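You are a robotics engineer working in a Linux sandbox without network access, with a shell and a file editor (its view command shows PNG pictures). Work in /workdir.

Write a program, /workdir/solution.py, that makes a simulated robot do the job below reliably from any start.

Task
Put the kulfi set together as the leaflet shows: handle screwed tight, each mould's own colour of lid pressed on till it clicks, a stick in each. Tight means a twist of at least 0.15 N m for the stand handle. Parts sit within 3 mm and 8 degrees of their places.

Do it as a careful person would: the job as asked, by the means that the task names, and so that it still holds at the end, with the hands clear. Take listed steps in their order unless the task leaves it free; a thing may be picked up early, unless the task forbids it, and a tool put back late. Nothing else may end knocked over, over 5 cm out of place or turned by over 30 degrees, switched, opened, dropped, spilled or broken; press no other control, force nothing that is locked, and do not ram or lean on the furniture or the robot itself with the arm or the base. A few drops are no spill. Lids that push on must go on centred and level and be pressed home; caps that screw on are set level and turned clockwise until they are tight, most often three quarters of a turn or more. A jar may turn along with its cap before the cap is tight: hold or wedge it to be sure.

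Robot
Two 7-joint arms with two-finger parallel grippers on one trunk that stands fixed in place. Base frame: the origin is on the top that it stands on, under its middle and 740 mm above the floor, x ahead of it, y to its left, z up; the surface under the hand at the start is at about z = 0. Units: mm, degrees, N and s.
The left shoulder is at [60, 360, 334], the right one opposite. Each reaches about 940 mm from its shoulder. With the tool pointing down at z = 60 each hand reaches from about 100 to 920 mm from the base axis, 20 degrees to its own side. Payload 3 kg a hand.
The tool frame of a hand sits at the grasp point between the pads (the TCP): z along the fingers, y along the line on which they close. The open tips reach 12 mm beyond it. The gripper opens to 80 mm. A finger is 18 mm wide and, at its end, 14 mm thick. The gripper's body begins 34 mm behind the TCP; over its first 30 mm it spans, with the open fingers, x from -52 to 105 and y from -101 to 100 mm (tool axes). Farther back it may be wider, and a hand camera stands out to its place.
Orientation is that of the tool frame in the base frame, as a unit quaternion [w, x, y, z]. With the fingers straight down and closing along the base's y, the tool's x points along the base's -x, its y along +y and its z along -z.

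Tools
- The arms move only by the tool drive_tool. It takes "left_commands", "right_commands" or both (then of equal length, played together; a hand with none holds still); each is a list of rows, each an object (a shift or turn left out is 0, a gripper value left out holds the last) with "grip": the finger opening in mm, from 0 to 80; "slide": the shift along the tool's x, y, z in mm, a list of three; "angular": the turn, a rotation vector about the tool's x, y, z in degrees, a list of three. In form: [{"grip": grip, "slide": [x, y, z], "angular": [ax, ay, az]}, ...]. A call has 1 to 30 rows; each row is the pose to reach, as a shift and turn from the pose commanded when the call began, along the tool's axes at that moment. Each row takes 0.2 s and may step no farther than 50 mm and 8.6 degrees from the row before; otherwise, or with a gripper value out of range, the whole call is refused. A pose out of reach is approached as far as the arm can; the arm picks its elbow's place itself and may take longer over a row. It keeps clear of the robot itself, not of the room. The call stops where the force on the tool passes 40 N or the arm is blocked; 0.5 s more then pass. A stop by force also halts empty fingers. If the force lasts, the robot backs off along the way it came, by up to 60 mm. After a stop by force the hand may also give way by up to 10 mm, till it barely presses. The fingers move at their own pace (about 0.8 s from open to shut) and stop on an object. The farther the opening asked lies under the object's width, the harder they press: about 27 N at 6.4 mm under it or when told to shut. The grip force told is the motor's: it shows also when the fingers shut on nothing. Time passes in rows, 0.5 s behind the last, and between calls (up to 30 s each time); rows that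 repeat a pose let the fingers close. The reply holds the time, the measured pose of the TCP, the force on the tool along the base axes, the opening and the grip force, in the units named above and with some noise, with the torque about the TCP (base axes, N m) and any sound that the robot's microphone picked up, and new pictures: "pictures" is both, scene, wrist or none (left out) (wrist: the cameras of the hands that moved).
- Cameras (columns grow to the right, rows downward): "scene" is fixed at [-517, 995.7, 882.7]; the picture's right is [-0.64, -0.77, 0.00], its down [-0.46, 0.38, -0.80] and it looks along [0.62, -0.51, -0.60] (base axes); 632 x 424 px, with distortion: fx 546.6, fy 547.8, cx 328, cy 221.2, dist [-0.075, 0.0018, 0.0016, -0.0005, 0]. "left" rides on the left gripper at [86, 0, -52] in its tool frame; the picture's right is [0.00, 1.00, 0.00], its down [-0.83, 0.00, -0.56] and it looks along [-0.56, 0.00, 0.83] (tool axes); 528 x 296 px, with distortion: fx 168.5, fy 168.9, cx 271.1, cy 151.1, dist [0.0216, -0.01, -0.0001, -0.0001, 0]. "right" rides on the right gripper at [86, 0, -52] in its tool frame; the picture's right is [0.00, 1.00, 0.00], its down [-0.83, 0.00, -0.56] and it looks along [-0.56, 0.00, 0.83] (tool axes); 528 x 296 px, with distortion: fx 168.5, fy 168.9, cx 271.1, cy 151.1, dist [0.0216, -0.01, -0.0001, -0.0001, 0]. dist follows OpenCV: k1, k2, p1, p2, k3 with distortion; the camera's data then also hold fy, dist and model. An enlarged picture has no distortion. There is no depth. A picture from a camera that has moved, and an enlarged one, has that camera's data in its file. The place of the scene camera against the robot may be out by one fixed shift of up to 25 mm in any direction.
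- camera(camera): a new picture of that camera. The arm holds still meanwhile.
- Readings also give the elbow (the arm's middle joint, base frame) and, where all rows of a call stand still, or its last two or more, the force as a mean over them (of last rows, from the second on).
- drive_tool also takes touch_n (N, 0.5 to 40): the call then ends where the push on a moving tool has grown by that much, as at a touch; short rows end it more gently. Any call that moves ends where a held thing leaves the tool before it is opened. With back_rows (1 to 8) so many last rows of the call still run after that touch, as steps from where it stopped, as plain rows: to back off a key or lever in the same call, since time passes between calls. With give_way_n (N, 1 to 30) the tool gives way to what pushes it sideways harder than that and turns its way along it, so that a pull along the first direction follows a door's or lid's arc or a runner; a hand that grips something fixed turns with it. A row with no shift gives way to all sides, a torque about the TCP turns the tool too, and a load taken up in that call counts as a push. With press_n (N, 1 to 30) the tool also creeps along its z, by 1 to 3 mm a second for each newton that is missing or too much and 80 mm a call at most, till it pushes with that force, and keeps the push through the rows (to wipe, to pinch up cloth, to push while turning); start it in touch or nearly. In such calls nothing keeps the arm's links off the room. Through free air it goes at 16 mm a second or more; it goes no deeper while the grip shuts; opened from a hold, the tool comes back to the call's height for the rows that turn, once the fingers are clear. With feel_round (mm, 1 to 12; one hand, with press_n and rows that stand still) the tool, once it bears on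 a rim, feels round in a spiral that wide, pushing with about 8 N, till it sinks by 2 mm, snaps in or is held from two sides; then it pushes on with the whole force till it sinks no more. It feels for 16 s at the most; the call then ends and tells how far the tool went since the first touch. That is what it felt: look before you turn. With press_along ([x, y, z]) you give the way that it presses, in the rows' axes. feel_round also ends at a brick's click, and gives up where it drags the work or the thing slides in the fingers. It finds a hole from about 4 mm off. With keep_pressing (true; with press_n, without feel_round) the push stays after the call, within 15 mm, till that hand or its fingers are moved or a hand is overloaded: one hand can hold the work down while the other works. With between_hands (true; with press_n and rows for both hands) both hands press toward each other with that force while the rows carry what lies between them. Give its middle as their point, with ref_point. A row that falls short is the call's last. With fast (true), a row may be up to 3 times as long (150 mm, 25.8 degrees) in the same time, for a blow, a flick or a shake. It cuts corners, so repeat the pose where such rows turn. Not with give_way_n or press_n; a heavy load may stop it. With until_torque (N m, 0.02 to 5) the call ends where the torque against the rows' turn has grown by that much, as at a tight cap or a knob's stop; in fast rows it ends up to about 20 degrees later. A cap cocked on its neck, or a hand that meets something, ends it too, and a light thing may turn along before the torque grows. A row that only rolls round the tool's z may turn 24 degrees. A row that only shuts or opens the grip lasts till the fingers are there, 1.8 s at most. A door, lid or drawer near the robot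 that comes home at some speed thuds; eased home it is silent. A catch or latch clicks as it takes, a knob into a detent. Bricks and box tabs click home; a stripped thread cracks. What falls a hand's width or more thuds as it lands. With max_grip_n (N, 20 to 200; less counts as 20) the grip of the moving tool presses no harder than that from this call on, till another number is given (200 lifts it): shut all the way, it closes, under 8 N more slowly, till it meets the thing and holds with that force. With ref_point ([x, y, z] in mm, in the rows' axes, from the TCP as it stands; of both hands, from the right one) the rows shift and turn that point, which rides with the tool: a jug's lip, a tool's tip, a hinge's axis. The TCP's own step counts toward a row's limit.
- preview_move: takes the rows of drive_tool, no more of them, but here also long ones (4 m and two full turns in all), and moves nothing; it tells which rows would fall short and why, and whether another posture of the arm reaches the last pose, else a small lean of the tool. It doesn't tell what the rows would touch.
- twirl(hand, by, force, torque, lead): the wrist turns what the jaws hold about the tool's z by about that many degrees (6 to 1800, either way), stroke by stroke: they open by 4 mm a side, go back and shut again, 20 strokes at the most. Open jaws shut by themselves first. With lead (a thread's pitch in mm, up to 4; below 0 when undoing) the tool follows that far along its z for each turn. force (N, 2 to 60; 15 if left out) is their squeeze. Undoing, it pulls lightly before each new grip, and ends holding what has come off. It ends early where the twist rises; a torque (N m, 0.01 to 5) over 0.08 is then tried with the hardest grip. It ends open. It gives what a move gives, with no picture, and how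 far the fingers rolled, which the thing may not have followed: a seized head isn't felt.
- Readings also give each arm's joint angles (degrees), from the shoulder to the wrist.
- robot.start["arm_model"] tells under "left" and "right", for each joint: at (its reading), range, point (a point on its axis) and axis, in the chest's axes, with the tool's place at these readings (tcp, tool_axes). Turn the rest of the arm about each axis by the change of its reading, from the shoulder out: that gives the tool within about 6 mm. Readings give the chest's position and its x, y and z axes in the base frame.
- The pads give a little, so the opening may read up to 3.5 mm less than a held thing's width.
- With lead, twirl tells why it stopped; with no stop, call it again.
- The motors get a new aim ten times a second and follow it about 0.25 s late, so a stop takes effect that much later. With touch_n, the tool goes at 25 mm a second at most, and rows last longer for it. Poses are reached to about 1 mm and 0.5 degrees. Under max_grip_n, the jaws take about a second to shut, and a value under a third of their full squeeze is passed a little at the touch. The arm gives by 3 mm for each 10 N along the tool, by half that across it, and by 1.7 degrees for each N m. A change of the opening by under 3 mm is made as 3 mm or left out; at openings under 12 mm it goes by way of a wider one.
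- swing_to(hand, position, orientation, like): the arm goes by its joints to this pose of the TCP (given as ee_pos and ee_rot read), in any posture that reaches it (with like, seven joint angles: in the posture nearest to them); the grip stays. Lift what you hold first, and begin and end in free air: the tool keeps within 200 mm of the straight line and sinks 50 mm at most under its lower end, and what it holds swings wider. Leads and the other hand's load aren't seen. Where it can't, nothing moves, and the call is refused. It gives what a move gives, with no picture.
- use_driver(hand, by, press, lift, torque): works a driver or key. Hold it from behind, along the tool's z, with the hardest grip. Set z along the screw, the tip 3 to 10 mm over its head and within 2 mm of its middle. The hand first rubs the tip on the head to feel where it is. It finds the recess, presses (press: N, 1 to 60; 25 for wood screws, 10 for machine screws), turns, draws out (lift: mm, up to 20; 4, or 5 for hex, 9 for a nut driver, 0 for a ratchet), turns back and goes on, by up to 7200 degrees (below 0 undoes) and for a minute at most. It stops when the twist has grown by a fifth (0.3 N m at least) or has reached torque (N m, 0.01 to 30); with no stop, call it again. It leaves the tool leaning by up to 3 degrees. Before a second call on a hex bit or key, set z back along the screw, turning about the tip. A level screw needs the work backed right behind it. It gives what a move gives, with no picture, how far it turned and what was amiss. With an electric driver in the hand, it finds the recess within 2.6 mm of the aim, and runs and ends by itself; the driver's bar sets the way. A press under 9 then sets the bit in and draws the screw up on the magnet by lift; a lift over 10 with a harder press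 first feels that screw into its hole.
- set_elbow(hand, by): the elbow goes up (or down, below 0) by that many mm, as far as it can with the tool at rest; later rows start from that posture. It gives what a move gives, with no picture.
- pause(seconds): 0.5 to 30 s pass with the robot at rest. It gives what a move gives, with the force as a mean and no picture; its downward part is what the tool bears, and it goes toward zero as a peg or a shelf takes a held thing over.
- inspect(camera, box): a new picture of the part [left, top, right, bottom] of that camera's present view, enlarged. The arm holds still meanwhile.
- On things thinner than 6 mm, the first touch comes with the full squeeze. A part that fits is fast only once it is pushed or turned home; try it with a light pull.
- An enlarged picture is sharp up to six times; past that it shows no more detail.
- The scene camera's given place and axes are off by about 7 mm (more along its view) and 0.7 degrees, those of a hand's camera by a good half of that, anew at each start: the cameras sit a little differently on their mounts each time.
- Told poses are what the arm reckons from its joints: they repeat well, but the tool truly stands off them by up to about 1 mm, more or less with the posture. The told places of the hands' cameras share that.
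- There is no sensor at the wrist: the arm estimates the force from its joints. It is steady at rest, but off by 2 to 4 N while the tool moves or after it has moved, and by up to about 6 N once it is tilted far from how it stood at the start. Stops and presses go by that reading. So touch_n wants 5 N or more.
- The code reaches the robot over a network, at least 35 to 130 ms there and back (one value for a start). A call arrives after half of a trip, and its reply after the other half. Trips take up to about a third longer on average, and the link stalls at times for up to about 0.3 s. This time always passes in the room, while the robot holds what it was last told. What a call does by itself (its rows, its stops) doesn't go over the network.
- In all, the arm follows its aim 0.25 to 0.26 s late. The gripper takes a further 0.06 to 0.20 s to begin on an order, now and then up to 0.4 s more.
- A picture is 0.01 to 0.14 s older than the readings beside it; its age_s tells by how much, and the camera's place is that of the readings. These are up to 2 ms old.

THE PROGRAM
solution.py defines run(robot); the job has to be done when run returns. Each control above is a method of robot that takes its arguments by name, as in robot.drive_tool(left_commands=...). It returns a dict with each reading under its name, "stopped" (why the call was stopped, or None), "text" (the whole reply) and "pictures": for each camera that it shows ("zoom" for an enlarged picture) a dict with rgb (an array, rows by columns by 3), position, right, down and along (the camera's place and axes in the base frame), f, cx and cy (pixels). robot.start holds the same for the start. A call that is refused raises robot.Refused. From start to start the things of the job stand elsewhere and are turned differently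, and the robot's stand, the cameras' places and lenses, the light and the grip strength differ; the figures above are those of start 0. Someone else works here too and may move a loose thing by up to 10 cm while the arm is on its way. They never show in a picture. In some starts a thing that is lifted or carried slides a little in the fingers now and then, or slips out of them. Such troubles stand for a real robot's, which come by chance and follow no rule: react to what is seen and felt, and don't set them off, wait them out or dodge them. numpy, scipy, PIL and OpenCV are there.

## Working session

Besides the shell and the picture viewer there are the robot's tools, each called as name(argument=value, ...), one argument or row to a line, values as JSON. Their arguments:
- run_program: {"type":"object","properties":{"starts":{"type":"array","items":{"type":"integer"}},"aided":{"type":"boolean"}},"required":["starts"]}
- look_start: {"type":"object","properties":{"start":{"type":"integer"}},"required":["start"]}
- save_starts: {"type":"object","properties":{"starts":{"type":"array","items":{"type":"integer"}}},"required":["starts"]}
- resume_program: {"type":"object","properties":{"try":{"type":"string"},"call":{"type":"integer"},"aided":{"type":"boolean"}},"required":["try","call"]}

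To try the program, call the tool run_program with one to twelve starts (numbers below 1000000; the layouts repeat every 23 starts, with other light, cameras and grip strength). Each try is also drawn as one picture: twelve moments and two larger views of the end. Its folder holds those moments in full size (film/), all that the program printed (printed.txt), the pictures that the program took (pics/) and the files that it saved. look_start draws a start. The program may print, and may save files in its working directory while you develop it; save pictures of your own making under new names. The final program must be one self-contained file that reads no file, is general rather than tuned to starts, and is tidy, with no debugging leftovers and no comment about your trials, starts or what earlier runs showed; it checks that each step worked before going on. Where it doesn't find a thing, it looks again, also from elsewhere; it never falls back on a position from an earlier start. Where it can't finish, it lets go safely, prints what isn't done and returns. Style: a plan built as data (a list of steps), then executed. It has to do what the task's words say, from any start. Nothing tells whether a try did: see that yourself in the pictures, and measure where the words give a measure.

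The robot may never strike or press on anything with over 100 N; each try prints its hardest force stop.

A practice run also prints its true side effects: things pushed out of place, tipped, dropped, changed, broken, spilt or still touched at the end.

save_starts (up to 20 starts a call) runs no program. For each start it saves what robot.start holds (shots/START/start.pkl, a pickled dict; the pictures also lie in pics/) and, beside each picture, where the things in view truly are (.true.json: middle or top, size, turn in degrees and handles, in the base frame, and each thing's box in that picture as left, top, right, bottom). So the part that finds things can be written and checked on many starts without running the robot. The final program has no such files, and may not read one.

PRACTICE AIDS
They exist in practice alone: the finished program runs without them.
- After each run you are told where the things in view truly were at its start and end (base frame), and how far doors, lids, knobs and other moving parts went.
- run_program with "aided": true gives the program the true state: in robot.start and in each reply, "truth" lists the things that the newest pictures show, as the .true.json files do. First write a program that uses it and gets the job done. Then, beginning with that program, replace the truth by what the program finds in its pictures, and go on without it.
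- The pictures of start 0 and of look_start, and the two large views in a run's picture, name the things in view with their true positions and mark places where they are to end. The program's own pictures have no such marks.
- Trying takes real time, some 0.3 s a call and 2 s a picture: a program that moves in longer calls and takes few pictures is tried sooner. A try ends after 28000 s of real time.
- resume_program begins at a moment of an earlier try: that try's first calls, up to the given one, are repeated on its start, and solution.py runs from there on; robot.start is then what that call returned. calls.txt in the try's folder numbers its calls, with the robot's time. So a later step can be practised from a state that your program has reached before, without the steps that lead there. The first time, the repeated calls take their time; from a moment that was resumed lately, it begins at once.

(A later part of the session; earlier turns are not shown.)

run_program(
  starts=[92,93,94,95,96,97,98,99,123,101,102,103],
)

```text
start 92: the program ran to its end; ended at 997 s after 581 calls; force stops 0; side effects: none; picture: runs/045_start92/film.png
truly, at the start (base frame, mm): kulfi stand base middle [261.0, 387.0, 37.0], turned -85.0 degrees; mould holder middle [452.0, 387.0, 11.0], turned -84.0 degrees; kulfi mould middle [273.0, 545.0, 43.0], turned -53.0 degrees; bamboo stick middle [114.0, 230.0, 67.0], turned -103.0 degrees; kulfi mould middle [390.0, 527.0, 43.0], turned -71.0 degrees; bamboo stick middle [106.0, 197.0, 67.0], turned -103.0 degrees; kulfi mould middle [240.0, 625.0, 43.0], turned -78.0 degrees; bamboo stick middle [98.0, 164.0, 67.0], turned -103.0 degrees; kulfi mould middle [382.0, 637.0, 43.0], turned -92.0 degrees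; bamboo stick middle [90.0, 131.0, 67.0], turned -103.0 degrees; bamboo stick middle [82.0, 98.0, 67.0], turned -103.0 degrees; kulfi mould middle [321.0, 645.0, 43.0], turned -121.0 degrees; bamboo stick middle [75.0, 65.0, 67.0], turned -103.0 degrees; mould lid middle [359.0, 243.0, 10.0], turned -52.0 degrees; mould lid middle [429.0, 169.0, 10.0], turned -102.0 degrees; mould lid middle [266.0, 52.0, 10.0], turned -67.0 degrees
truly, at the end (base frame, mm): kulfi stand base middle [427.0, 414.0, 37.0], turned -85.0 degrees; mould holder middle [427.0, 414.0, 55.0], turned -85.0 degrees; kulfi mould middle [421.0, 470.0, 49.0], turned -47.0 degrees; bamboo stick middle [382.0, 381.0, 73.0], turned -129.0 degrees; kulfi mould middle [376.0, 437.0, 49.0], turned -58.0 degrees; bamboo stick middle [377.0, 437.0, 73.0], turned 85.0 degrees; kulfi mould middle [472.0, 445.0, 49.0], turned -48.0 degrees; bamboo stick middle [421.0, 470.0, 73.0], turned 51.0 degrees; kulfi mould middle [432.0, 359.0, 49.0], turned -153.0 degrees; bamboo stick middle [471.0, 445.0, 73.0], turned -19.0 degrees; kulfi mould middle [477.0, 390.0, 49.0], turned -81.0 degrees; bamboo stick middle [432.0, 359.0, 73.0], turned -60.0 degrees; kulfi mould middle [381.0, 381.0, 49.0], turned 119.0 degrees; bamboo stick middle [477.0, 390.0, 73.0], turned -88.0 degrees; stand handle middle [427.0, 414.0, 110.0], turned -59.0 degrees; mould lid middle [421.0, 470.0, 91.0], turned 82.0 degrees
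The kulfi set is put together.

start 93: the program ran to its end; ended at 1133 s after 688 calls; force stops 0; side effects: none; picture: runs/045_start93/film.png
truly, at the start (base frame, mm): kulfi stand base middle [237.0, 322.0, 37.0], turned -124.0 degrees; mould holder middle [455.0, 429.0, 11.0], turned -89.0 degrees; kulfi mould middle [319.0, 512.0, 43.0], turned -126.0 degrees; bamboo stick middle [155.0, 135.0, 67.0], turned -100.0 degrees; kulfi mould middle [250.0, 499.0, 43.0], turned -89.0 degrees; bamboo stick middle [149.0, 102.0, 67.0], turned -100.0 degrees; kulfi mould middle [174.0, 628.0, 43.0], turned -72.0 degrees; bamboo stick middle [143.0, 68.0, 67.0], turned -100.0 degrees; kulfi mould middle [275.0, 587.0, 43.0], turned -71.0 degrees; bamboo stick middle [137.0, 35.0, 67.0], turned -100.0 degrees; kulfi mould middle [383.0, 685.0, 43.0], turned -99.0 degrees; bamboo stick middle [131.0, 1.0, 67.0], turned -100.0 degrees; kulfi mould middle [266.0, 785.0, 43.0], turned -64.0 degrees; bamboo stick middle [126.0, -32.0, 67.0], turned -100.0 degrees; mould lid middle [272.0, 109.0, 10.0], turned -55.0 degrees; mould lid middle [360.0, 162.0, 10.0], turned -57.0 degrees
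truly, at the end (base frame, mm): kulfi stand base middle [420.0, 445.0, 37.0], turned -126.0 degrees; mould holder middle [420.0, 445.0, 55.0], turned -126.0 degrees; kulfi mould middle [443.0, 395.0, 49.0], turned -145.0 degrees; bamboo stick middle [388.0, 400.0, 73.0], turned -108.0 degrees; kulfi mould middle [365.0, 450.0, 49.0], turned 96.0 degrees; bamboo stick middle [366.0, 449.0, 73.0], turned -3.0 degrees; kulfi mould middle [388.0, 400.0, 49.0], turned 155.0 degrees; bamboo stick middle [396.0, 496.0, 73.0], turned 78.0 degrees; kulfi mould middle [396.0, 496.0, 49.0], turned -16.0 degrees; bamboo stick middle [443.0, 394.0, 73.0], turned -71.0 degrees; kulfi mould middle [475.0, 439.0, 49.0], turned -99.0 degrees; bamboo stick middle [475.0, 439.0, 73.0], turned -9.0 degrees; kulfi mould middle [453.0, 489.0, 49.0], turned -165.0 degrees; stand handle middle [420.0, 445.0, 110.0], turned -156.0 degrees; mould lid middle [396.0, 496.0, 91.0], turned 83.0 degrees; mould lid middle [365.0, 450.0, 91.0], turned -160.0 degrees
press a green lid on mould 2: the green lid is not where it was
The kulfi set is put together.

start 94: the program ran to its end; ended at 1048 s after 609 calls; force stops 0; side effects: none; picture: runs/045_start94/film.png
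truly, at the start (base frame, mm): kulfi stand base middle [288.0, 269.0, 37.0], turned -131.0 degrees; mould holder middle [426.0, 115.0, 11.0], turned -128.0 degrees; kulfi mould middle [481.0, 323.0, 43.0], turned -101.0 degrees; bamboo stick middle [36.0, 169.0, 67.0], turned -167.0 degrees; kulfi mould middle [415.0, 455.0, 43.0], turned -158.0 degrees; bamboo stick middle [3.0, 162.0, 67.0], turned -167.0 degrees; kulfi mould middle [518.0, 468.0, 43.0], turned -151.0 degrees; bamboo stick middle [-30.0, 154.0, 67.0], turned -167.0 degrees; kulfi mould middle [611.0, 420.0, 43.0], turned -143.0 degrees; bamboo stick middle [-63.0, 146.0, 67.0], turned -167.0 degrees; kulfi mould middle [551.0, 386.0, 43.0], turned -159.0 degrees; bamboo stick middle [-96.0, 139.0, 67.0], turned -167.0 degrees; kulfi mould middle [670.0, 355.0, 43.0], turned -162.0 degrees; bamboo stick middle [-130.0, 131.0, 67.0], turned -167.0 degrees; stand handle middle [459.0, 514.0, 44.0], turned -102.0 degrees; mould lid middle [185.0, 176.0, 10.0], turned -135.0 degrees
truly, at the end (base frame, mm): kulfi stand base middle [423.0, 205.0, 37.0], turned -155.0 degrees; mould holder middle [424.0, 204.0, 55.0], turned -155.0 degrees; kulfi mould middle [474.0, 229.0, 49.0], turned -135.0 degrees; bamboo stick middle [427.0, 261.0, 73.0], turned -61.0 degrees; kulfi mould middle [419.0, 150.0, 49.0], turned 153.0 degrees; bamboo stick middle [377.0, 236.0, 73.0], turned -23.0 degrees; kulfi mould middle [378.0, 237.0, 49.0], turned 168.0 degrees; bamboo stick middle [473.0, 228.0, 73.0], turned -46.0 degrees; kulfi mould middle [373.0, 182.0, 49.0], turned 121.0 degrees; bamboo stick middle [468.0, 172.0, 73.0], turned -71.0 degrees; kulfi mould middle [428.0, 261.0, 49.0], turned 178.0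 degrees; bamboo stick middle [419.0, 150.0, 73.0], turned -94.0 degrees; kulfi mould middle [468.0, 172.0, 49.0], turned -142.0 degrees; bamboo stick middle [373.0, 182.0, 73.0], turned -108.0 degrees; stand handle middle [423.0, 205.0, 110.0], turned -137.0 degrees; mould lid middle [373.0, 182.0, 91.0], turned 175.0 degrees
The kulfi set is put together.

start 95: the program ran to its end; ended at 1126 s after 672 calls; force stops 0; side effects: none; picture: runs/045_start95/film.png
truly, at the start (base frame, mm): kulfi stand base middle [224.0, 332.0, 37.0], turned -98.0 degrees; mould holder middle [432.0, 311.0, 11.0], turned -78.0 degrees; kulfi mould middle [182.0, 476.0, 43.0], turned -62.0 degrees; bamboo stick middle [187.0, 133.0, 67.0], turned -96.0 degrees; kulfi mould middle [395.0, 600.0, 43.0], turned -128.0 degrees; bamboo stick middle [183.0, 99.0, 67.0], turned -96.0 degrees; kulfi mould middle [188.0, 647.0, 43.0], turned -105.0 degrees; bamboo stick middle [180.0, 65.0, 67.0], turned -96.0 degrees; kulfi mould middle [436.0, 679.0, 43.0], turned -57.0 degrees; bamboo stick middle [176.0, 31.0, 67.0], turned -96.0 degrees; kulfi mould middle [199.0, 735.0, 43.0], turned -74.0 degrees; kulfi mould middle [307.0, 643.0, 43.0], turned -58.0 degrees; stand handle middle [112.0, 646.0, 44.0], turned -57.0 degrees; mould lid middle [283.0, 199.0, 10.0], turned -96.0 degrees; mould lid middle [376.0, 110.0, 10.0], turned -86.0 degrees; mould lid middle [311.0, 134.0, 10.0], turned -97.0 degrees
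truly, at the end (base frame, mm): kulfi stand base middle [421.0, 477.0, 37.0], turned -96.0 degrees; mould holder middle [421.0, 478.0, 55.0], turned -97.0 degrees; kulfi mould middle [427.0, 532.0, 49.0], turned -86.0 degrees; bamboo stick middle [369.0, 455.0, 73.0], turned -26.0 degrees; kulfi mould middle [375.0, 511.0, 49.0], turned -93.0 degrees; bamboo stick middle [374.0, 511.0, 73.0], turned 93.0 degrees; kulfi mould middle [369.0, 455.0, 49.0], turned 104.0 degrees; bamboo stick middle [427.0, 533.0, 73.0], turned 32.0 degrees; kulfi mould middle [414.0, 422.0, 49.0], turned -132.0 degrees; bamboo stick middle [413.0, 422.0, 73.0], turned -108.0 degrees; kulfi mould middle [465.0, 444.0, 49.0], turned -129.0 degrees; bamboo stick middle [464.0, 444.0, 73.0], turned -40.0 degrees; kulfi mould middle [472.0, 499.0, 49.0], turned -31.0 degrees; bamboo stick middle [472.0, 499.0, 73.0], turned 6.0 degrees; stand handle middle [421.0, 477.0, 110.0], turned -53.0 degrees; mould lid middle [427.0, 532.0, 91.0], turned -22.0 degrees
press a yellow lid on mould 3: the arm stopped: stopped in row 10 (left hand): the held thing left the tool; the commanded pose is now the measured one
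The kulfi set is put together.

start 96: the program ran to its end; ended at 1109 s after 655 calls; force stops 0; side effects: none; picture: runs/045_start96/film.png
truly, at the start (base frame, mm): kulfi stand base middle [238.0, 339.0, 37.0], turned -108.0 degrees; mould holder middle [438.0, 338.0, 11.0], turned -85.0 degrees; kulfi mould middle [179.0, 505.0, 43.0], turned -80.0 degrees; bamboo stick middle [198.0, 131.0, 67.0], turned -110.0 degrees; kulfi mould middle [342.0, 595.0, 43.0], turned -66.0 degrees; bamboo stick middle [187.0, 99.0, 67.0], turned -110.0 degrees; kulfi mould middle [243.0, 527.0, 43.0], turned -61.0 degrees; bamboo stick middle [175.0, 67.0, 67.0], turned -110.0 degrees; kulfi mould middle [241.0, 647.0, 43.0], turned -62.0 degrees; bamboo stick middle [164.0, 35.0, 67.0], turned -110.0 degrees; kulfi mould middle [138.0, 685.0, 43.0], turned -102.0 degrees; kulfi mould middle [350.0, 747.0, 43.0], turned -68.0 degrees; stand handle middle [98.0, 567.0, 44.0], turned -83.0 degrees; mould lid middle [303.0, 188.0, 10.0], turned -102.0 degrees; mould lid middle [416.0, 146.0, 10.0], turned -68.0 degrees; mould lid middle [279.0, 45.0, 10.0], turned -86.0 degrees
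truly, at the end (base frame, mm): kulfi stand base middle [430.0, 489.0, 37.0], turned 173.0 degrees; mould holder middle [430.0, 488.0, 55.0], turned 173.0 degrees; kulfi mould middle [409.0, 540.0, 49.0], turned -13.0 degrees; bamboo stick middle [396.0, 443.0, 73.0], turned -120.0 degrees; kulfi mould middle [374.0, 495.0, 49.0], turned 13.0 degrees; bamboo stick middle [374.0, 494.0, 73.0], turned -2.0 degrees; kulfi mould middle [396.0, 444.0, 49.0], turned -159.0 degrees; bamboo stick middle [409.0, 540.0, 73.0], turned 48.0 degrees; kulfi mould middle [451.0, 438.0, 49.0], turned -129.0 degrees; bamboo stick middle [464.0, 532.0, 73.0], turned 9.0 degrees; kulfi mould middle [485.0, 481.0, 49.0], turned -137.0 degrees; bamboo stick middle [451.0, 438.0, 73.0], turned -83.0 degrees; kulfi mould middle [463.0, 533.0, 49.0], turned -21.0 degrees; bamboo stick middle [484.0, 482.0, 73.0], turned -22.0 degrees; stand handle middle [430.0, 489.0, 110.0], turned 162.0 degrees; mould lid middle [409.0, 540.0, 91.0], turned 0.0 degrees
press a green lid on mould 2: the fingers missed the green lid
The kulfi set is put together.

start 97: the program ran to its end; ended at 1223 s after 729 calls; force stops 0; side effects: none; picture: runs/045_start97/film.png
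truly, at the start (base frame, mm): kulfi stand base middle [237.0, 359.0, 37.0], turned -72.0 degrees; mould holder middle [443.0, 253.0, 11.0], turned -87.0 degrees; kulfi mould middle [313.0, 525.0, 43.0], turned -119.0 degrees; kulfi mould middle [435.0, 536.0, 43.0], turned -78.0 degrees; kulfi mould middle [264.0, 638.0, 43.0], turned -71.0 degrees; kulfi mould middle [390.0, 669.0, 43.0], turned -89.0 degrees; kulfi mould middle [222.0, 774.0, 43.0], turned -119.0 degrees; kulfi mould middle [378.0, 744.0, 43.0], turned -51.0 degrees; bamboo stick middle [192.0, -30.0, 67.0], turned -81.0 degrees; stand handle middle [101.0, 554.0, 44.0], turned -122.0 degrees; mould lid middle [275.0, 134.0, 10.0], turned -71.0 degrees; mould lid middle [392.0, 107.0, 10.0], turned -84.0 degrees; mould lid middle [283.0, 34.0, 10.0], turned -90.0 degrees; mould lid middle [261.0, -87.0, 10.0], turned -83.0 degrees; mould lid middle [428.0, 22.0, 10.0], turned -116.0 degrees; mould lid middle [352.0, -42.0, 10.0], turned -96.0 degrees
truly, at the end (base frame, mm): kulfi stand base middle [423.0, 250.0, 37.0], turned -176.0 degrees; mould holder middle [423.0, 250.0, 55.0], turned -116.0 degrees; kulfi mould middle [399.0, 200.0, 49.0], turned 148.0 degrees; bamboo stick middle [367.0, 244.0, 73.0], turned -125.0 degrees; kulfi mould middle [391.0, 296.0, 49.0], turned -24.0 degrees; kulfi mould middle [478.0, 254.0, 49.0], turned -71.0 degrees; kulfi mould middle [447.0, 300.0, 49.0], turned 108.0 degrees; bamboo stick middle [398.0, 200.0, 73.0], turned -133.0 degrees; kulfi mould middle [454.0, 204.0, 49.0], turned 168.0 degrees; kulfi mould middle [367.0, 245.0, 49.0], turned 158.0 degrees; stand handle middle [423.0, 250.0, 110.0], turned 90.0 degrees; mould lid middle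 [447.0, 300.0, 91.0], turned 135.0 degrees; mould lid middle [391.0, 296.0, 91.0], turned -128.0 degrees; mould lid middle [367.0, 245.0, 91.0], turned -82.0 degrees; mould lid middle [399.0, 200.0, 91.0], turned -92.0 degrees; mould lid middle [454.0, 204.0, 91.0], turned -98.0 degrees
seat the holder on the base: the arm stopped: stopped in row 8 (left hand): the held thing left the tool; the commanded pose is now the measured one
seat the holder on the base: the arm stopped: stopped in row 6 (left hand): the held thing left the tool; the commanded pose is now the measured one
The kulfi set is put together.

start 98: the program ran to its end; ended at 1174 s after 726 calls; force stops 1, the hardest at 40 N; side effects: none; picture: runs/045_start98/film.png
truly, at the start (base frame, mm): kulfi stand base middle [233.0, 279.0, 37.0], turned -98.0 degrees; mould holder middle [459.0, 285.0, 11.0], turned -89.0 degrees; kulfi mould middle [250.0, 472.0, 43.0], turned -101.0 degrees; bamboo stick middle [153.0, -25.0, 67.0], turned -101.0 degrees; kulfi mould middle [344.0, 432.0, 43.0], turned -61.0 degrees; bamboo stick middle [146.0, -59.0, 67.0], turned -101.0 degrees; kulfi mould middle [153.0, 547.0, 43.0], turned -58.0 degrees; bamboo stick middle [140.0, -92.0, 67.0], turned -101.0 degrees; kulfi mould middle [269.0, 557.0, 43.0], turned -111.0 degrees; bamboo stick middle [133.0, -125.0, 67.0], turned -101.0 degrees; kulfi mould middle [371.0, 555.0, 43.0], turned -100.0 degrees; bamboo stick middle [126.0, -158.0, 67.0], turned -101.0 degrees; kulfi mould middle [318.0, 692.0, 43.0], turned -110.0 degrees; bamboo stick middle [119.0, -192.0, 67.0], turned -101.0 degrees; stand handle middle [165.0, 613.0, 44.0], turned -124.0 degrees; mould lid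 middle [138.0, 105.0, 10.0], turned -119.0 degrees
truly, at the end (base frame, mm): kulfi stand base middle [419.0, 189.0, 37.0], turned -98.0 degrees; mould holder middle [419.0, 189.0, 55.0], turned -38.0 degrees; kulfi mould middle [427.0, 244.0, 49.0], turned -67.0 degrees; bamboo stick middle [411.0, 134.0, 73.0], turned -102.0 degrees; kulfi mould middle [374.0, 224.0, 49.0], turned 116.0 degrees; kulfi mould middle [367.0, 168.0, 49.0], turned 138.0 degrees; bamboo stick middle [470.0, 209.0, 73.0], turned -2.0 degrees; kulfi mould middle [411.0, 134.0, 49.0], turned 160.0 degrees; bamboo stick middle [427.0, 244.0, 73.0], turned -91.0 degrees; kulfi mould middle [462.0, 154.0, 49.0], turned -121.0 degrees; bamboo stick middle [374.0, 224.0, 73.0], turned -48.0 degrees; kulfi mould middle [471.0, 209.0, 49.0], turned -106.0 degrees; bamboo stick middle [367.0, 169.0, 73.0], turned 3.0 degrees; stand handle middle [419.0, 189.0, 110.0], turned 178.0 degrees; mould lid middle [427.0, 244.0, 91.0], turned 107.0 degrees; mould lid middle [374.0, 224.0, 91.0], turned -166.0 degrees
stand a yellow mould in seat 6: the arm stopped: stopped in row 17 (left hand): the held thing left the tool; the commanded pose is now the measured one
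stand a yellow mould in seat 6: the yellow mould is not where it was
stand a yellow mould in seat 6: the fingers missed the yellow mould
The kulfi set is put together.

start 99: the program ran to its end; ended at 1007 s after 653 calls; force stops 0; side effects: none; picture: runs/045_start99/film.png
truly, at the start (base frame, mm): kulfi stand base middle [229.0, 226.0, 37.0], turned -89.0 degrees; mould holder middle [423.0, 321.0, 11.0], turned -88.0 degrees; kulfi mould middle [226.0, 361.0, 43.0], turned -83.0 degrees; bamboo stick middle [126.0, 37.0, 67.0], turned -79.0 degrees; kulfi mould middle [376.0, 510.0, 43.0], turned -90.0 degrees; bamboo stick middle [132.0, 4.0, 67.0], turned -79.0 degrees; kulfi mould middle [300.0, 436.0, 43.0], turned -69.0 degrees; bamboo stick middle [139.0, -29.0, 67.0], turned -79.0 degrees; kulfi mould middle [292.0, 549.0, 43.0], turned -112.0 degrees; bamboo stick middle [145.0, -63.0, 67.0], turned -79.0 degrees; bamboo stick middle [151.0, -96.0, 67.0], turned -79.0 degrees; kulfi mould middle [212.0, 623.0, 43.0], turned -72.0 degrees; bamboo stick middle [158.0, -130.0, 67.0], turned -79.0 degrees; stand handle middle [182.0, 542.0, 44.0], turned -97.0 degrees; mould lid middle [227.0, 37.0, 10.0], turned -93.0 degrees; mould lid middle [415.0, 40.0, 10.0], turned -74.0 degrees
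truly, at the end (base frame, mm): kulfi stand base middle [424.0, 186.0, 37.0], turned -92.0 degrees; mould holder middle [425.0, 186.0, 55.0], turned -152.0 degrees; kulfi mould middle [289.0, 360.0, 43.0], turned -91.0 degrees; bamboo stick middle [126.0, 37.0, 67.0], turned -79.0 degrees; kulfi mould middle [472.0, 157.0, 49.0], turned -92.0 degrees; bamboo stick middle [132.0, 4.0, 67.0], turned -79.0 degrees; kulfi mould middle [300.0, 436.0, 43.0], turned -69.0 degrees; bamboo stick middle [139.0, -29.0, 67.0], turned -79.0 degrees; kulfi mould middle [422.0, 131.0, 49.0], turned -179.0 degrees; bamboo stick middle [145.0, -63.0, 67.0], turned -79.0 degrees; kulfi mould middle [147.0, 663.0, 43.0], turned -126.0 degrees; bamboo stick middle [151.0, -96.0, 67.0], turned -79.0 degrees; kulfi mould middle [473.0, 212.0, 49.0], turned -74.0 degrees; bamboo stick middle [158.0, -130.0, 67.0], turned -79.0 degrees; stand handle middle [424.0, 186.0, 110.0], turned -120.0 degrees; mould lid middle [227.0, 37.0, 10.0], turned -93.0 degrees
stand a pink mould in seat 4: the arm stopped: stopped in row 6 (left hand): the held thing left the tool; the commanded pose is now the measured one
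stand a pink mould in seat 4: the fingers missed the pink mould
stand a pink mould in seat 4: the pink mould is not where it was
stand a pink mould in seat 4: the fingers missed the pink mould
stand a pink mould in seat 4: the fingers missed the pink mould
stand a pink mould in seat 4: the pink mould is not where it was
stand a pink mould in seat 4: the fingers missed the pink mould
stand a pink mould in seat 4: the fingers missed the pink mould
stand a pink mould in seat 4: the fingers missed the pink mould
stand a pink mould in seat 4: the pink mould is not where it was
Not done: stand a pink mould in seat 4; stand a green mould in seat 5; stand a yellow mould in seat 6; press a pink lid on mould 1; press a green lid on mould 2; press a yellow lid on mould 3; press a pink lid on mould 4; press a green lid on mould 5; press a yellow lid on mould 6; put a stick in lid 1; put a stick in lid 2; put a stick in lid 3; put a stick in lid 4; put a stick in lid 5; put a stick in lid 6; take the hand clear

start 123: the program ran to its end; ended at 981 s after 586 calls; force stops 0; side effects: none; picture: runs/045_start123/film.png
truly, at the start (base frame, mm): kulfi stand base middle [228.0, 145.0, 37.0], turned -86.0 degrees; mould holder middle [429.0, 165.0, 11.0], turned -83.0 degrees; kulfi mould middle [389.0, 305.0, 43.0], turned -73.0 degrees; bamboo stick middle [103.0, -90.0, 67.0], turned -64.0 degrees; kulfi mould middle [298.0, 332.0, 43.0], turned -67.0 degrees; bamboo stick middle [118.0, -120.0, 67.0], turned -64.0 degrees; kulfi mould middle [280.0, 422.0, 43.0], turned -97.0 degrees; bamboo stick middle [132.0, -151.0, 67.0], turned -64.0 degrees; kulfi mould middle [461.0, 430.0, 43.0], turned -51.0 degrees; bamboo stick middle [147.0,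 -181.0, 67.0], turned -64.0 degrees; kulfi mould middle [245.0, 536.0, 43.0], turned -53.0 degrees; bamboo stick middle [162.0, -212.0, 67.0], turned -64.0 degrees; kulfi mould middle [369.0, 549.0, 43.0], turned -94.0 degrees; bamboo stick middle [177.0, -243.0, 67.0], turned -64.0 degrees; stand handle middle [185.0, 466.0, 44.0], turned -123.0 degrees; mould lid middle [353.0, 1.0, 10.0], turned -84.0 degrees
truly, at the end (base frame, mm): kulfi stand base middle [397.0, 149.0, 37.0], turned -83.0 degrees; mould holder middle [398.0, 150.0, 55.0], turned -83.0 degrees; kulfi mould middle [390.0, 205.0, 49.0], turned -12.0 degrees; bamboo stick middle [448.0, 128.0, 73.0], turned -2.0 degrees; kulfi mould middle [346.0, 172.0, 49.0], turned 157.0 degrees; bamboo stick middle [403.0, 95.0, 73.0], turned -48.0 degrees; kulfi mould middle [353.0, 116.0, 49.0], turned 177.0 degrees; bamboo stick middle [441.0, 184.0, 73.0], turned 50.0 degrees; kulfi mould middle [404.0, 95.0, 49.0], turned -92.0 degrees; bamboo stick middle [389.0, 205.0, 73.0], turned -32.0 degrees; kulfi mould middle [448.0, 128.0, 49.0], turned -65.0 degrees; bamboo stick middle [346.0, 171.0, 73.0], turned 60.0 degrees; kulfi mould middle [442.0, 184.0, 49.0], turned -142.0 degrees; bamboo stick middle [352.0, 116.0, 73.0], turned 43.0 degrees; stand handle middle [397.0, 150.0, 110.0], turned -136.0 degrees; mould lid middle [390.0, 205.0, 91.0], turned -65.0 degrees
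The kulfi set is put together.

start 101: the program ran to its end; ended at 1225 s after 729 calls; force stops 0; side effects: none; picture: runs/045_start101/film.png
truly, at the start (base frame, mm): kulfi stand base middle [233.0, 271.0, 37.0], turned -59.0 degrees; mould holder middle [451.0, 235.0, 11.0], turned -86.0 degrees; kulfi mould middle [147.0, 469.0, 43.0], turned -89.0 degrees; bamboo stick middle [199.0, 82.0, 67.0], turned -104.0 degrees; kulfi mould middle [464.0, 446.0, 43.0], turned -98.0 degrees; bamboo stick middle [191.0, 49.0, 67.0], turned -104.0 degrees; kulfi mould middle [149.0, 526.0, 43.0], turned -99.0 degrees; bamboo stick middle [183.0, 16.0, 67.0], turned -104.0 degrees; kulfi mould middle [370.0, 507.0, 43.0], turned -80.0 degrees; bamboo stick middle [175.0, -17.0, 67.0], turned -104.0 degrees; kulfi mould middle [248.0, 538.0, 43.0], turned -99.0 degrees; bamboo stick middle [167.0, -50.0, 67.0], turned -104.0 degrees; kulfi mould middle [301.0, 624.0, 43.0], turned -86.0 degrees; bamboo stick middle [159.0, -83.0, 67.0], turned -104.0 degrees; stand handle middle [76.0, 487.0, 44.0], turned -111.0 degrees; mould lid middle [319.0, 108.0, 10.0], turned -118.0 degrees
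truly, at the end (base frame, mm): kulfi stand base middle [417.0, 221.0, 37.0], turned -57.0 degrees; mould holder middle [417.0, 221.0, 55.0], turned -58.0 degrees; kulfi mould middle [444.0, 271.0, 49.0], turned 62.0 degrees; bamboo stick middle [361.0, 218.0, 73.0], turned -65.0 degrees; kulfi mould middle [446.0, 173.0, 49.0], turned -107.0 degrees; bamboo stick middle [386.0, 270.0, 73.0], turned -66.0 degrees; kulfi mould middle [361.0, 219.0, 49.0], turned 97.0 degrees; bamboo stick middle [392.0, 172.0, 73.0], turned -132.0 degrees; kulfi mould middle [391.0, 172.0, 49.0], turned -161.0 degrees; bamboo stick middle [443.0, 271.0, 73.0], turned -23.0 degrees; kulfi mould middle [386.0, 269.0, 49.0], turned -78.0 degrees; kulfi mould middle [472.0, 223.0, 49.0], turned -80.0 degrees; bamboo stick middle [473.0, 223.0, 73.0], turned -29.0 degrees; stand handle middle [417.0, 221.0, 110.0], turned 179.0 degrees; mould lid middle [444.0, 271.0, 91.0], turned 1.0 degrees; mould lid middle [446.0, 173.0, 91.0], turned -69.0 degrees
stand a pink mould in seat 4: the arm stopped: stopped in row 14 (left hand): the held thing left the tool; the commanded pose is now the measured one
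put a stick in lid 4: the arm stopped: stopped in row 19 (left hand): the held thing left the tool; the commanded pose is now the measured one
The kulfi set is put together.

start 102: the program ran to its end; ended at 1004 s after 718 calls; force stops 0; side effects: none; picture: runs/045_start102/film.png
truly, at the start (base frame, mm): kulfi stand base middle [280.0, 317.0, 37.0], turned -105.0 degrees; mould holder middle [351.0, 70.0, 11.0], turned -137.0 degrees; kulfi mould middle [434.0, 405.0, 43.0], turned -148.0 degrees; bamboo stick middle [38.0, 221.0, 67.0], turned -126.0 degrees; kulfi mould middle [522.0, 368.0, 43.0], turned -168.0 degrees; bamboo stick middle [18.0, 194.0, 67.0], turned -126.0 degrees; kulfi mould middle [416.0, 573.0, 43.0], turned -139.0 degrees; bamboo stick middle [-2.0, 166.0, 67.0], turned -126.0 degrees; kulfi mould middle [468.0, 478.0, 43.0], turned -113.0 degrees; bamboo stick middle [-22.0, 139.0, 67.0], turned -126.0 degrees; kulfi mould middle [494.0, 598.0, 43.0], turned -168.0 degrees; bamboo stick middle [-42.0, 111.0, 67.0], turned -126.0 degrees; kulfi mould middle [565.0, 461.0, 43.0], turned -161.0 degrees; bamboo stick middle [-62.0, 84.0, 67.0], turned -126.0 degrees; stand handle middle [332.0, 607.0, 44.0], turned -103.0 degrees; mould lid middle [173.0, 181.0, 10.0], turned -132.0 degrees
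truly, at the end (base frame, mm): kulfi stand base middle [280.0, 317.0, 37.0], turned -105.0 degrees; mould holder middle [351.0, 70.0, 11.0], turned -137.0 degrees; kulfi mould middle [434.0, 405.0, 43.0], turned -148.0 degrees; bamboo stick middle [38.0, 221.0, 67.0], turned -126.0 degrees; kulfi mould middle [522.0, 368.0, 43.0], turned -168.0 degrees; bamboo stick middle [18.0, 194.0, 67.0], turned -126.0 degrees; kulfi mould middle [416.0, 573.0, 43.0], turned -139.0 degrees; bamboo stick middle [-2.0, 166.0, 67.0], turned -126.0 degrees; kulfi mould middle [468.0, 478.0, 43.0], turned -113.0 degrees; bamboo stick middle [-22.0, 139.0, 67.0], turned -126.0 degrees; kulfi mould middle [494.0, 598.0, 43.0], turned -168.0 degrees; bamboo stick middle [-42.0, 111.0, 67.0], turned -126.0 degrees; kulfi mould middle [565.0, 461.0, 43.0], turned -161.0 degrees; bamboo stick middle [-62.0, 84.0, 67.0], turned -126.0 degrees; stand handle middle [332.0, 607.0, 44.0], turned -103.0 degrees; mould lid middle [173.0, 181.0, 10.0], turned -132.0 degrees
find the parts: the leaflet, the sticks or the base is not to be seen
find the parts: the leaflet, the sticks or the base is not to be seen
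find the parts: the leaflet, the sticks or the base is not to be seen
find the parts: the leaflet, the sticks or the base is not to be seen
find the parts: the leaflet, the sticks or the base is not to be seen
find the parts: the leaflet, the sticks or the base is not to be seen
find the parts: the leaflet, the sticks or the base is not to be seen
find the parts: the leaflet, the sticks or the base is not to be seen
find the parts: the leaflet, the sticks or the base is not to be seen
find the parts: the leaflet, the sticks or the base is not to be seen
Not done: find the parts; calibrate the camera; slide the base clear of the arm; seat the holder on the base; slide the stand into easy reach; start the handle on its stud; screw the handle tight; stand a pink mould in seat 1; stand a green mould in seat 2; stand a yellow mould in seat 3; stand a pink mould in seat 4; stand a green mould in seat 5; stand a yellow mould in seat 6; press a pink lid on mould 1; press a green lid on mould 2; press a yellow lid on mould 3; press a pink lid on mould 4; press a green lid on mould 5; press a yellow lid on mould 6; put a stick in lid 1; put a stick in lid 2; put a stick in lid 3; put a stick in lid 4; put a stick in lid 5; put a stick in lid 6; take the hand clear

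start 103: the program ran to its end; ended at 1162 s after 692 calls; force stops 0; side effects: none; picture: runs/045_start103/film.png
truly, at the start (base frame, mm): kulfi stand base middle [356.0, 349.0, 37.0], turned -126.0 degrees; mould holder middle [459.0, 152.0, 11.0], turned -120.0 degrees; kulfi mould middle [412.0, 576.0, 43.0], turned -144.0 degrees; kulfi mould middle [460.0, 509.0, 43.0], turned -120.0 degrees; bamboo stick middle [84.0, 201.0, 67.0], turned -147.0 degrees; kulfi mould middle [564.0, 529.0, 43.0], turned -129.0 degrees; bamboo stick middle [55.0, 182.0, 67.0], turned -147.0 degrees; kulfi mould middle [710.0, 392.0, 43.0], turned -138.0 degrees; bamboo stick middle [26.0, 164.0, 67.0], turned -147.0 degrees; kulfi mould middle [618.0, 616.0, 43.0], turned -107.0 degrees; bamboo stick middle [-2.0, 146.0, 67.0], turned -147.0 degrees; kulfi mould middle [649.0, 466.0, 43.0], turned -102.0 degrees; bamboo stick middle [-31.0, 127.0, 67.0], turned -147.0 degrees; stand handle middle [489.0, 568.0, 44.0], turned -154.0 degrees; mould lid middle [254.0, 124.0, 10.0], turned -114.0 degrees; mould lid middle [86.0, 57.0, 10.0], turned -135.0 degrees
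truly, at the end (base frame, mm): kulfi stand base middle [445.0, 331.0, 37.0], turned -125.0 degrees; mould holder middle [446.0, 330.0, 55.0], turned -65.0 degrees; kulfi mould middle [477.0, 377.0, 49.0], turned 176.0 degrees; bamboo stick middle [390.0, 336.0, 73.0], turned -178.0 degrees; kulfi mould middle [469.0, 280.0, 49.0], turned -149.0 degrees; bamboo stick middle [422.0, 380.0, 73.0], turned 11.0 degrees; kulfi mould middle [389.0, 336.0, 49.0], turned -147.0 degrees; bamboo stick middle [477.0, 376.0, 73.0], turned -52.0 degrees; kulfi mould middle [413.0, 285.0, 49.0], turned 156.0 degrees; bamboo stick middle [500.0, 325.0, 73.0], turned -25.0 degrees; kulfi mould middle [421.0, 381.0, 49.0], turned -137.0 degrees; bamboo stick middle [468.0, 280.0, 73.0], turned -25.0 degrees; kulfi mould middle [500.0, 325.0, 49.0], turned -65.0 degrees; stand handle middle [445.0, 331.0, 110.0], turned -146.0 degrees; mould lid middle [413.0, 285.0, 91.0], turned 158.0 degrees; mould lid middle [421.0, 381.0, 91.0], turned 22.0 degrees
put a stick in lid 1: the arm stopped: fell short
put a stick in lid 1: the arm could not look round
The kulfi set is put together.
```

```bash
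cd /workdir; ls; ls runs/045_start102 runs/045_start102/pics | head -60; cat runs/045_start102/printed.txt; cat runs/045_start99/printed.txt
```

```text
__pycache__
dev
old
pics
runs
shots
solution.py
src
start0
v
runs/045_start102:
calls.txt
film
film.png
pics
printed.txt
solution.py

runs/045_start102/pics:
000_left.json
000_left.png
000_right.json
000_right.png
000_scene.json
000_scene.png
008_left.json
008_left.png
011_left.json
011_left.png
015_left.json
015_left.png
018_left.json
018_left.png
022_left.json
022_left.png
025_left.json
025_left.png
029_left.json
029_left.png
033_left.json
033_left.png
036_left.json
036_left.png
040_left.json
040_left.png
043_left.json
043_left.png
047_left.json
047_left.png
053_left.json
053_left.png
057_left.json
057_left.png
060_left.json
060_left.png
064_left.json
064_left.png
067_left.json
067_left.png
071_left.json
071_left.png
075_left.json
075_left.png
078_left.json
078_left.png
082_left.json
082_left.png
085_left.json
085_left.png
089_left.json
find the parts: the leaflet, the sticks or the base is not to be seen
find the parts: the leaflet, the sticks or the base is not to be seen
find the parts: the leaflet, the sticks or the base is not to be seen
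find the parts: the leaflet, the sticks or the base is not to be seen
find the parts: the leaflet, the sticks or the base is not to be seen
find the parts: the leaflet, the sticks or the base is not to be seen
find the parts: the leaflet, the sticks or the base is not to be seen
find the parts: the leaflet, the sticks or the base is not to be seen
find the parts: the leaflet, the sticks or the base is not to be seen
find the parts: the leaflet, the sticks or the base is not to be seen
Not done: find the parts; calibrate the camera; slide the base clear of the arm; seat the holder on the base; slide the stand into easy reach; start the handle on its stud; screw the handle tight; stand a pink mould in seat 1; stand a green mould in seat 2; stand a yellow mould in seat 3; stand a pink mould in seat 4; stand a green mould in seat 5; stand a yellow mould in seat 6; press a pink lid on mould 1; press a green lid on mould 2; press a yellow lid on mould 3; press a pink lid on mould 4; press a green lid on mould 5; press a yellow lid on mould 6; put a stick in lid 1; put a stick in lid 2; put a stick in lid 3; put a stick in lid 4; put a stick in lid 5; put a stick in lid 6; take the hand clear
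stand a pink mould in seat 4: the arm stopped: stopped in row 6 (left hand): the held thing left the tool; the commanded pose is now the measured one
stand a pink mould in seat 4: the fingers missed the pink mould
stand a pink mould in seat 4: the pink mould is not where it was
stand a pink mould in seat 4: the fingers missed the pink mould
stand a pink mould in seat 4: the fingers missed the pink mould
stand a pink mould in seat 4: the pink mould is not where it was
stand a pink mould in seat 4: the fingers missed the pink mould
stand a pink mould in seat 4: the fingers missed the pink mould
stand a pink mould in seat 4: the fingers missed the pink mould
stand a pink mould in seat 4: the pink mould is not where it was
Not done: stand a pink mould in seat 4; stand a green mould in seat 5; stand a yellow mould in seat 6; press a pink lid on mould 1; press a green lid on mould 2; press a yellow lid on mould 3; press a pink lid on mould 4; press a green lid on mould 5; press a yellow lid on mould 6; put a stick in lid 1; put a stick in lid 2; put a stick in lid 3; put a stick in lid 4; put a stick in lid 5; put a stick in lid 6; take the hand clear
```

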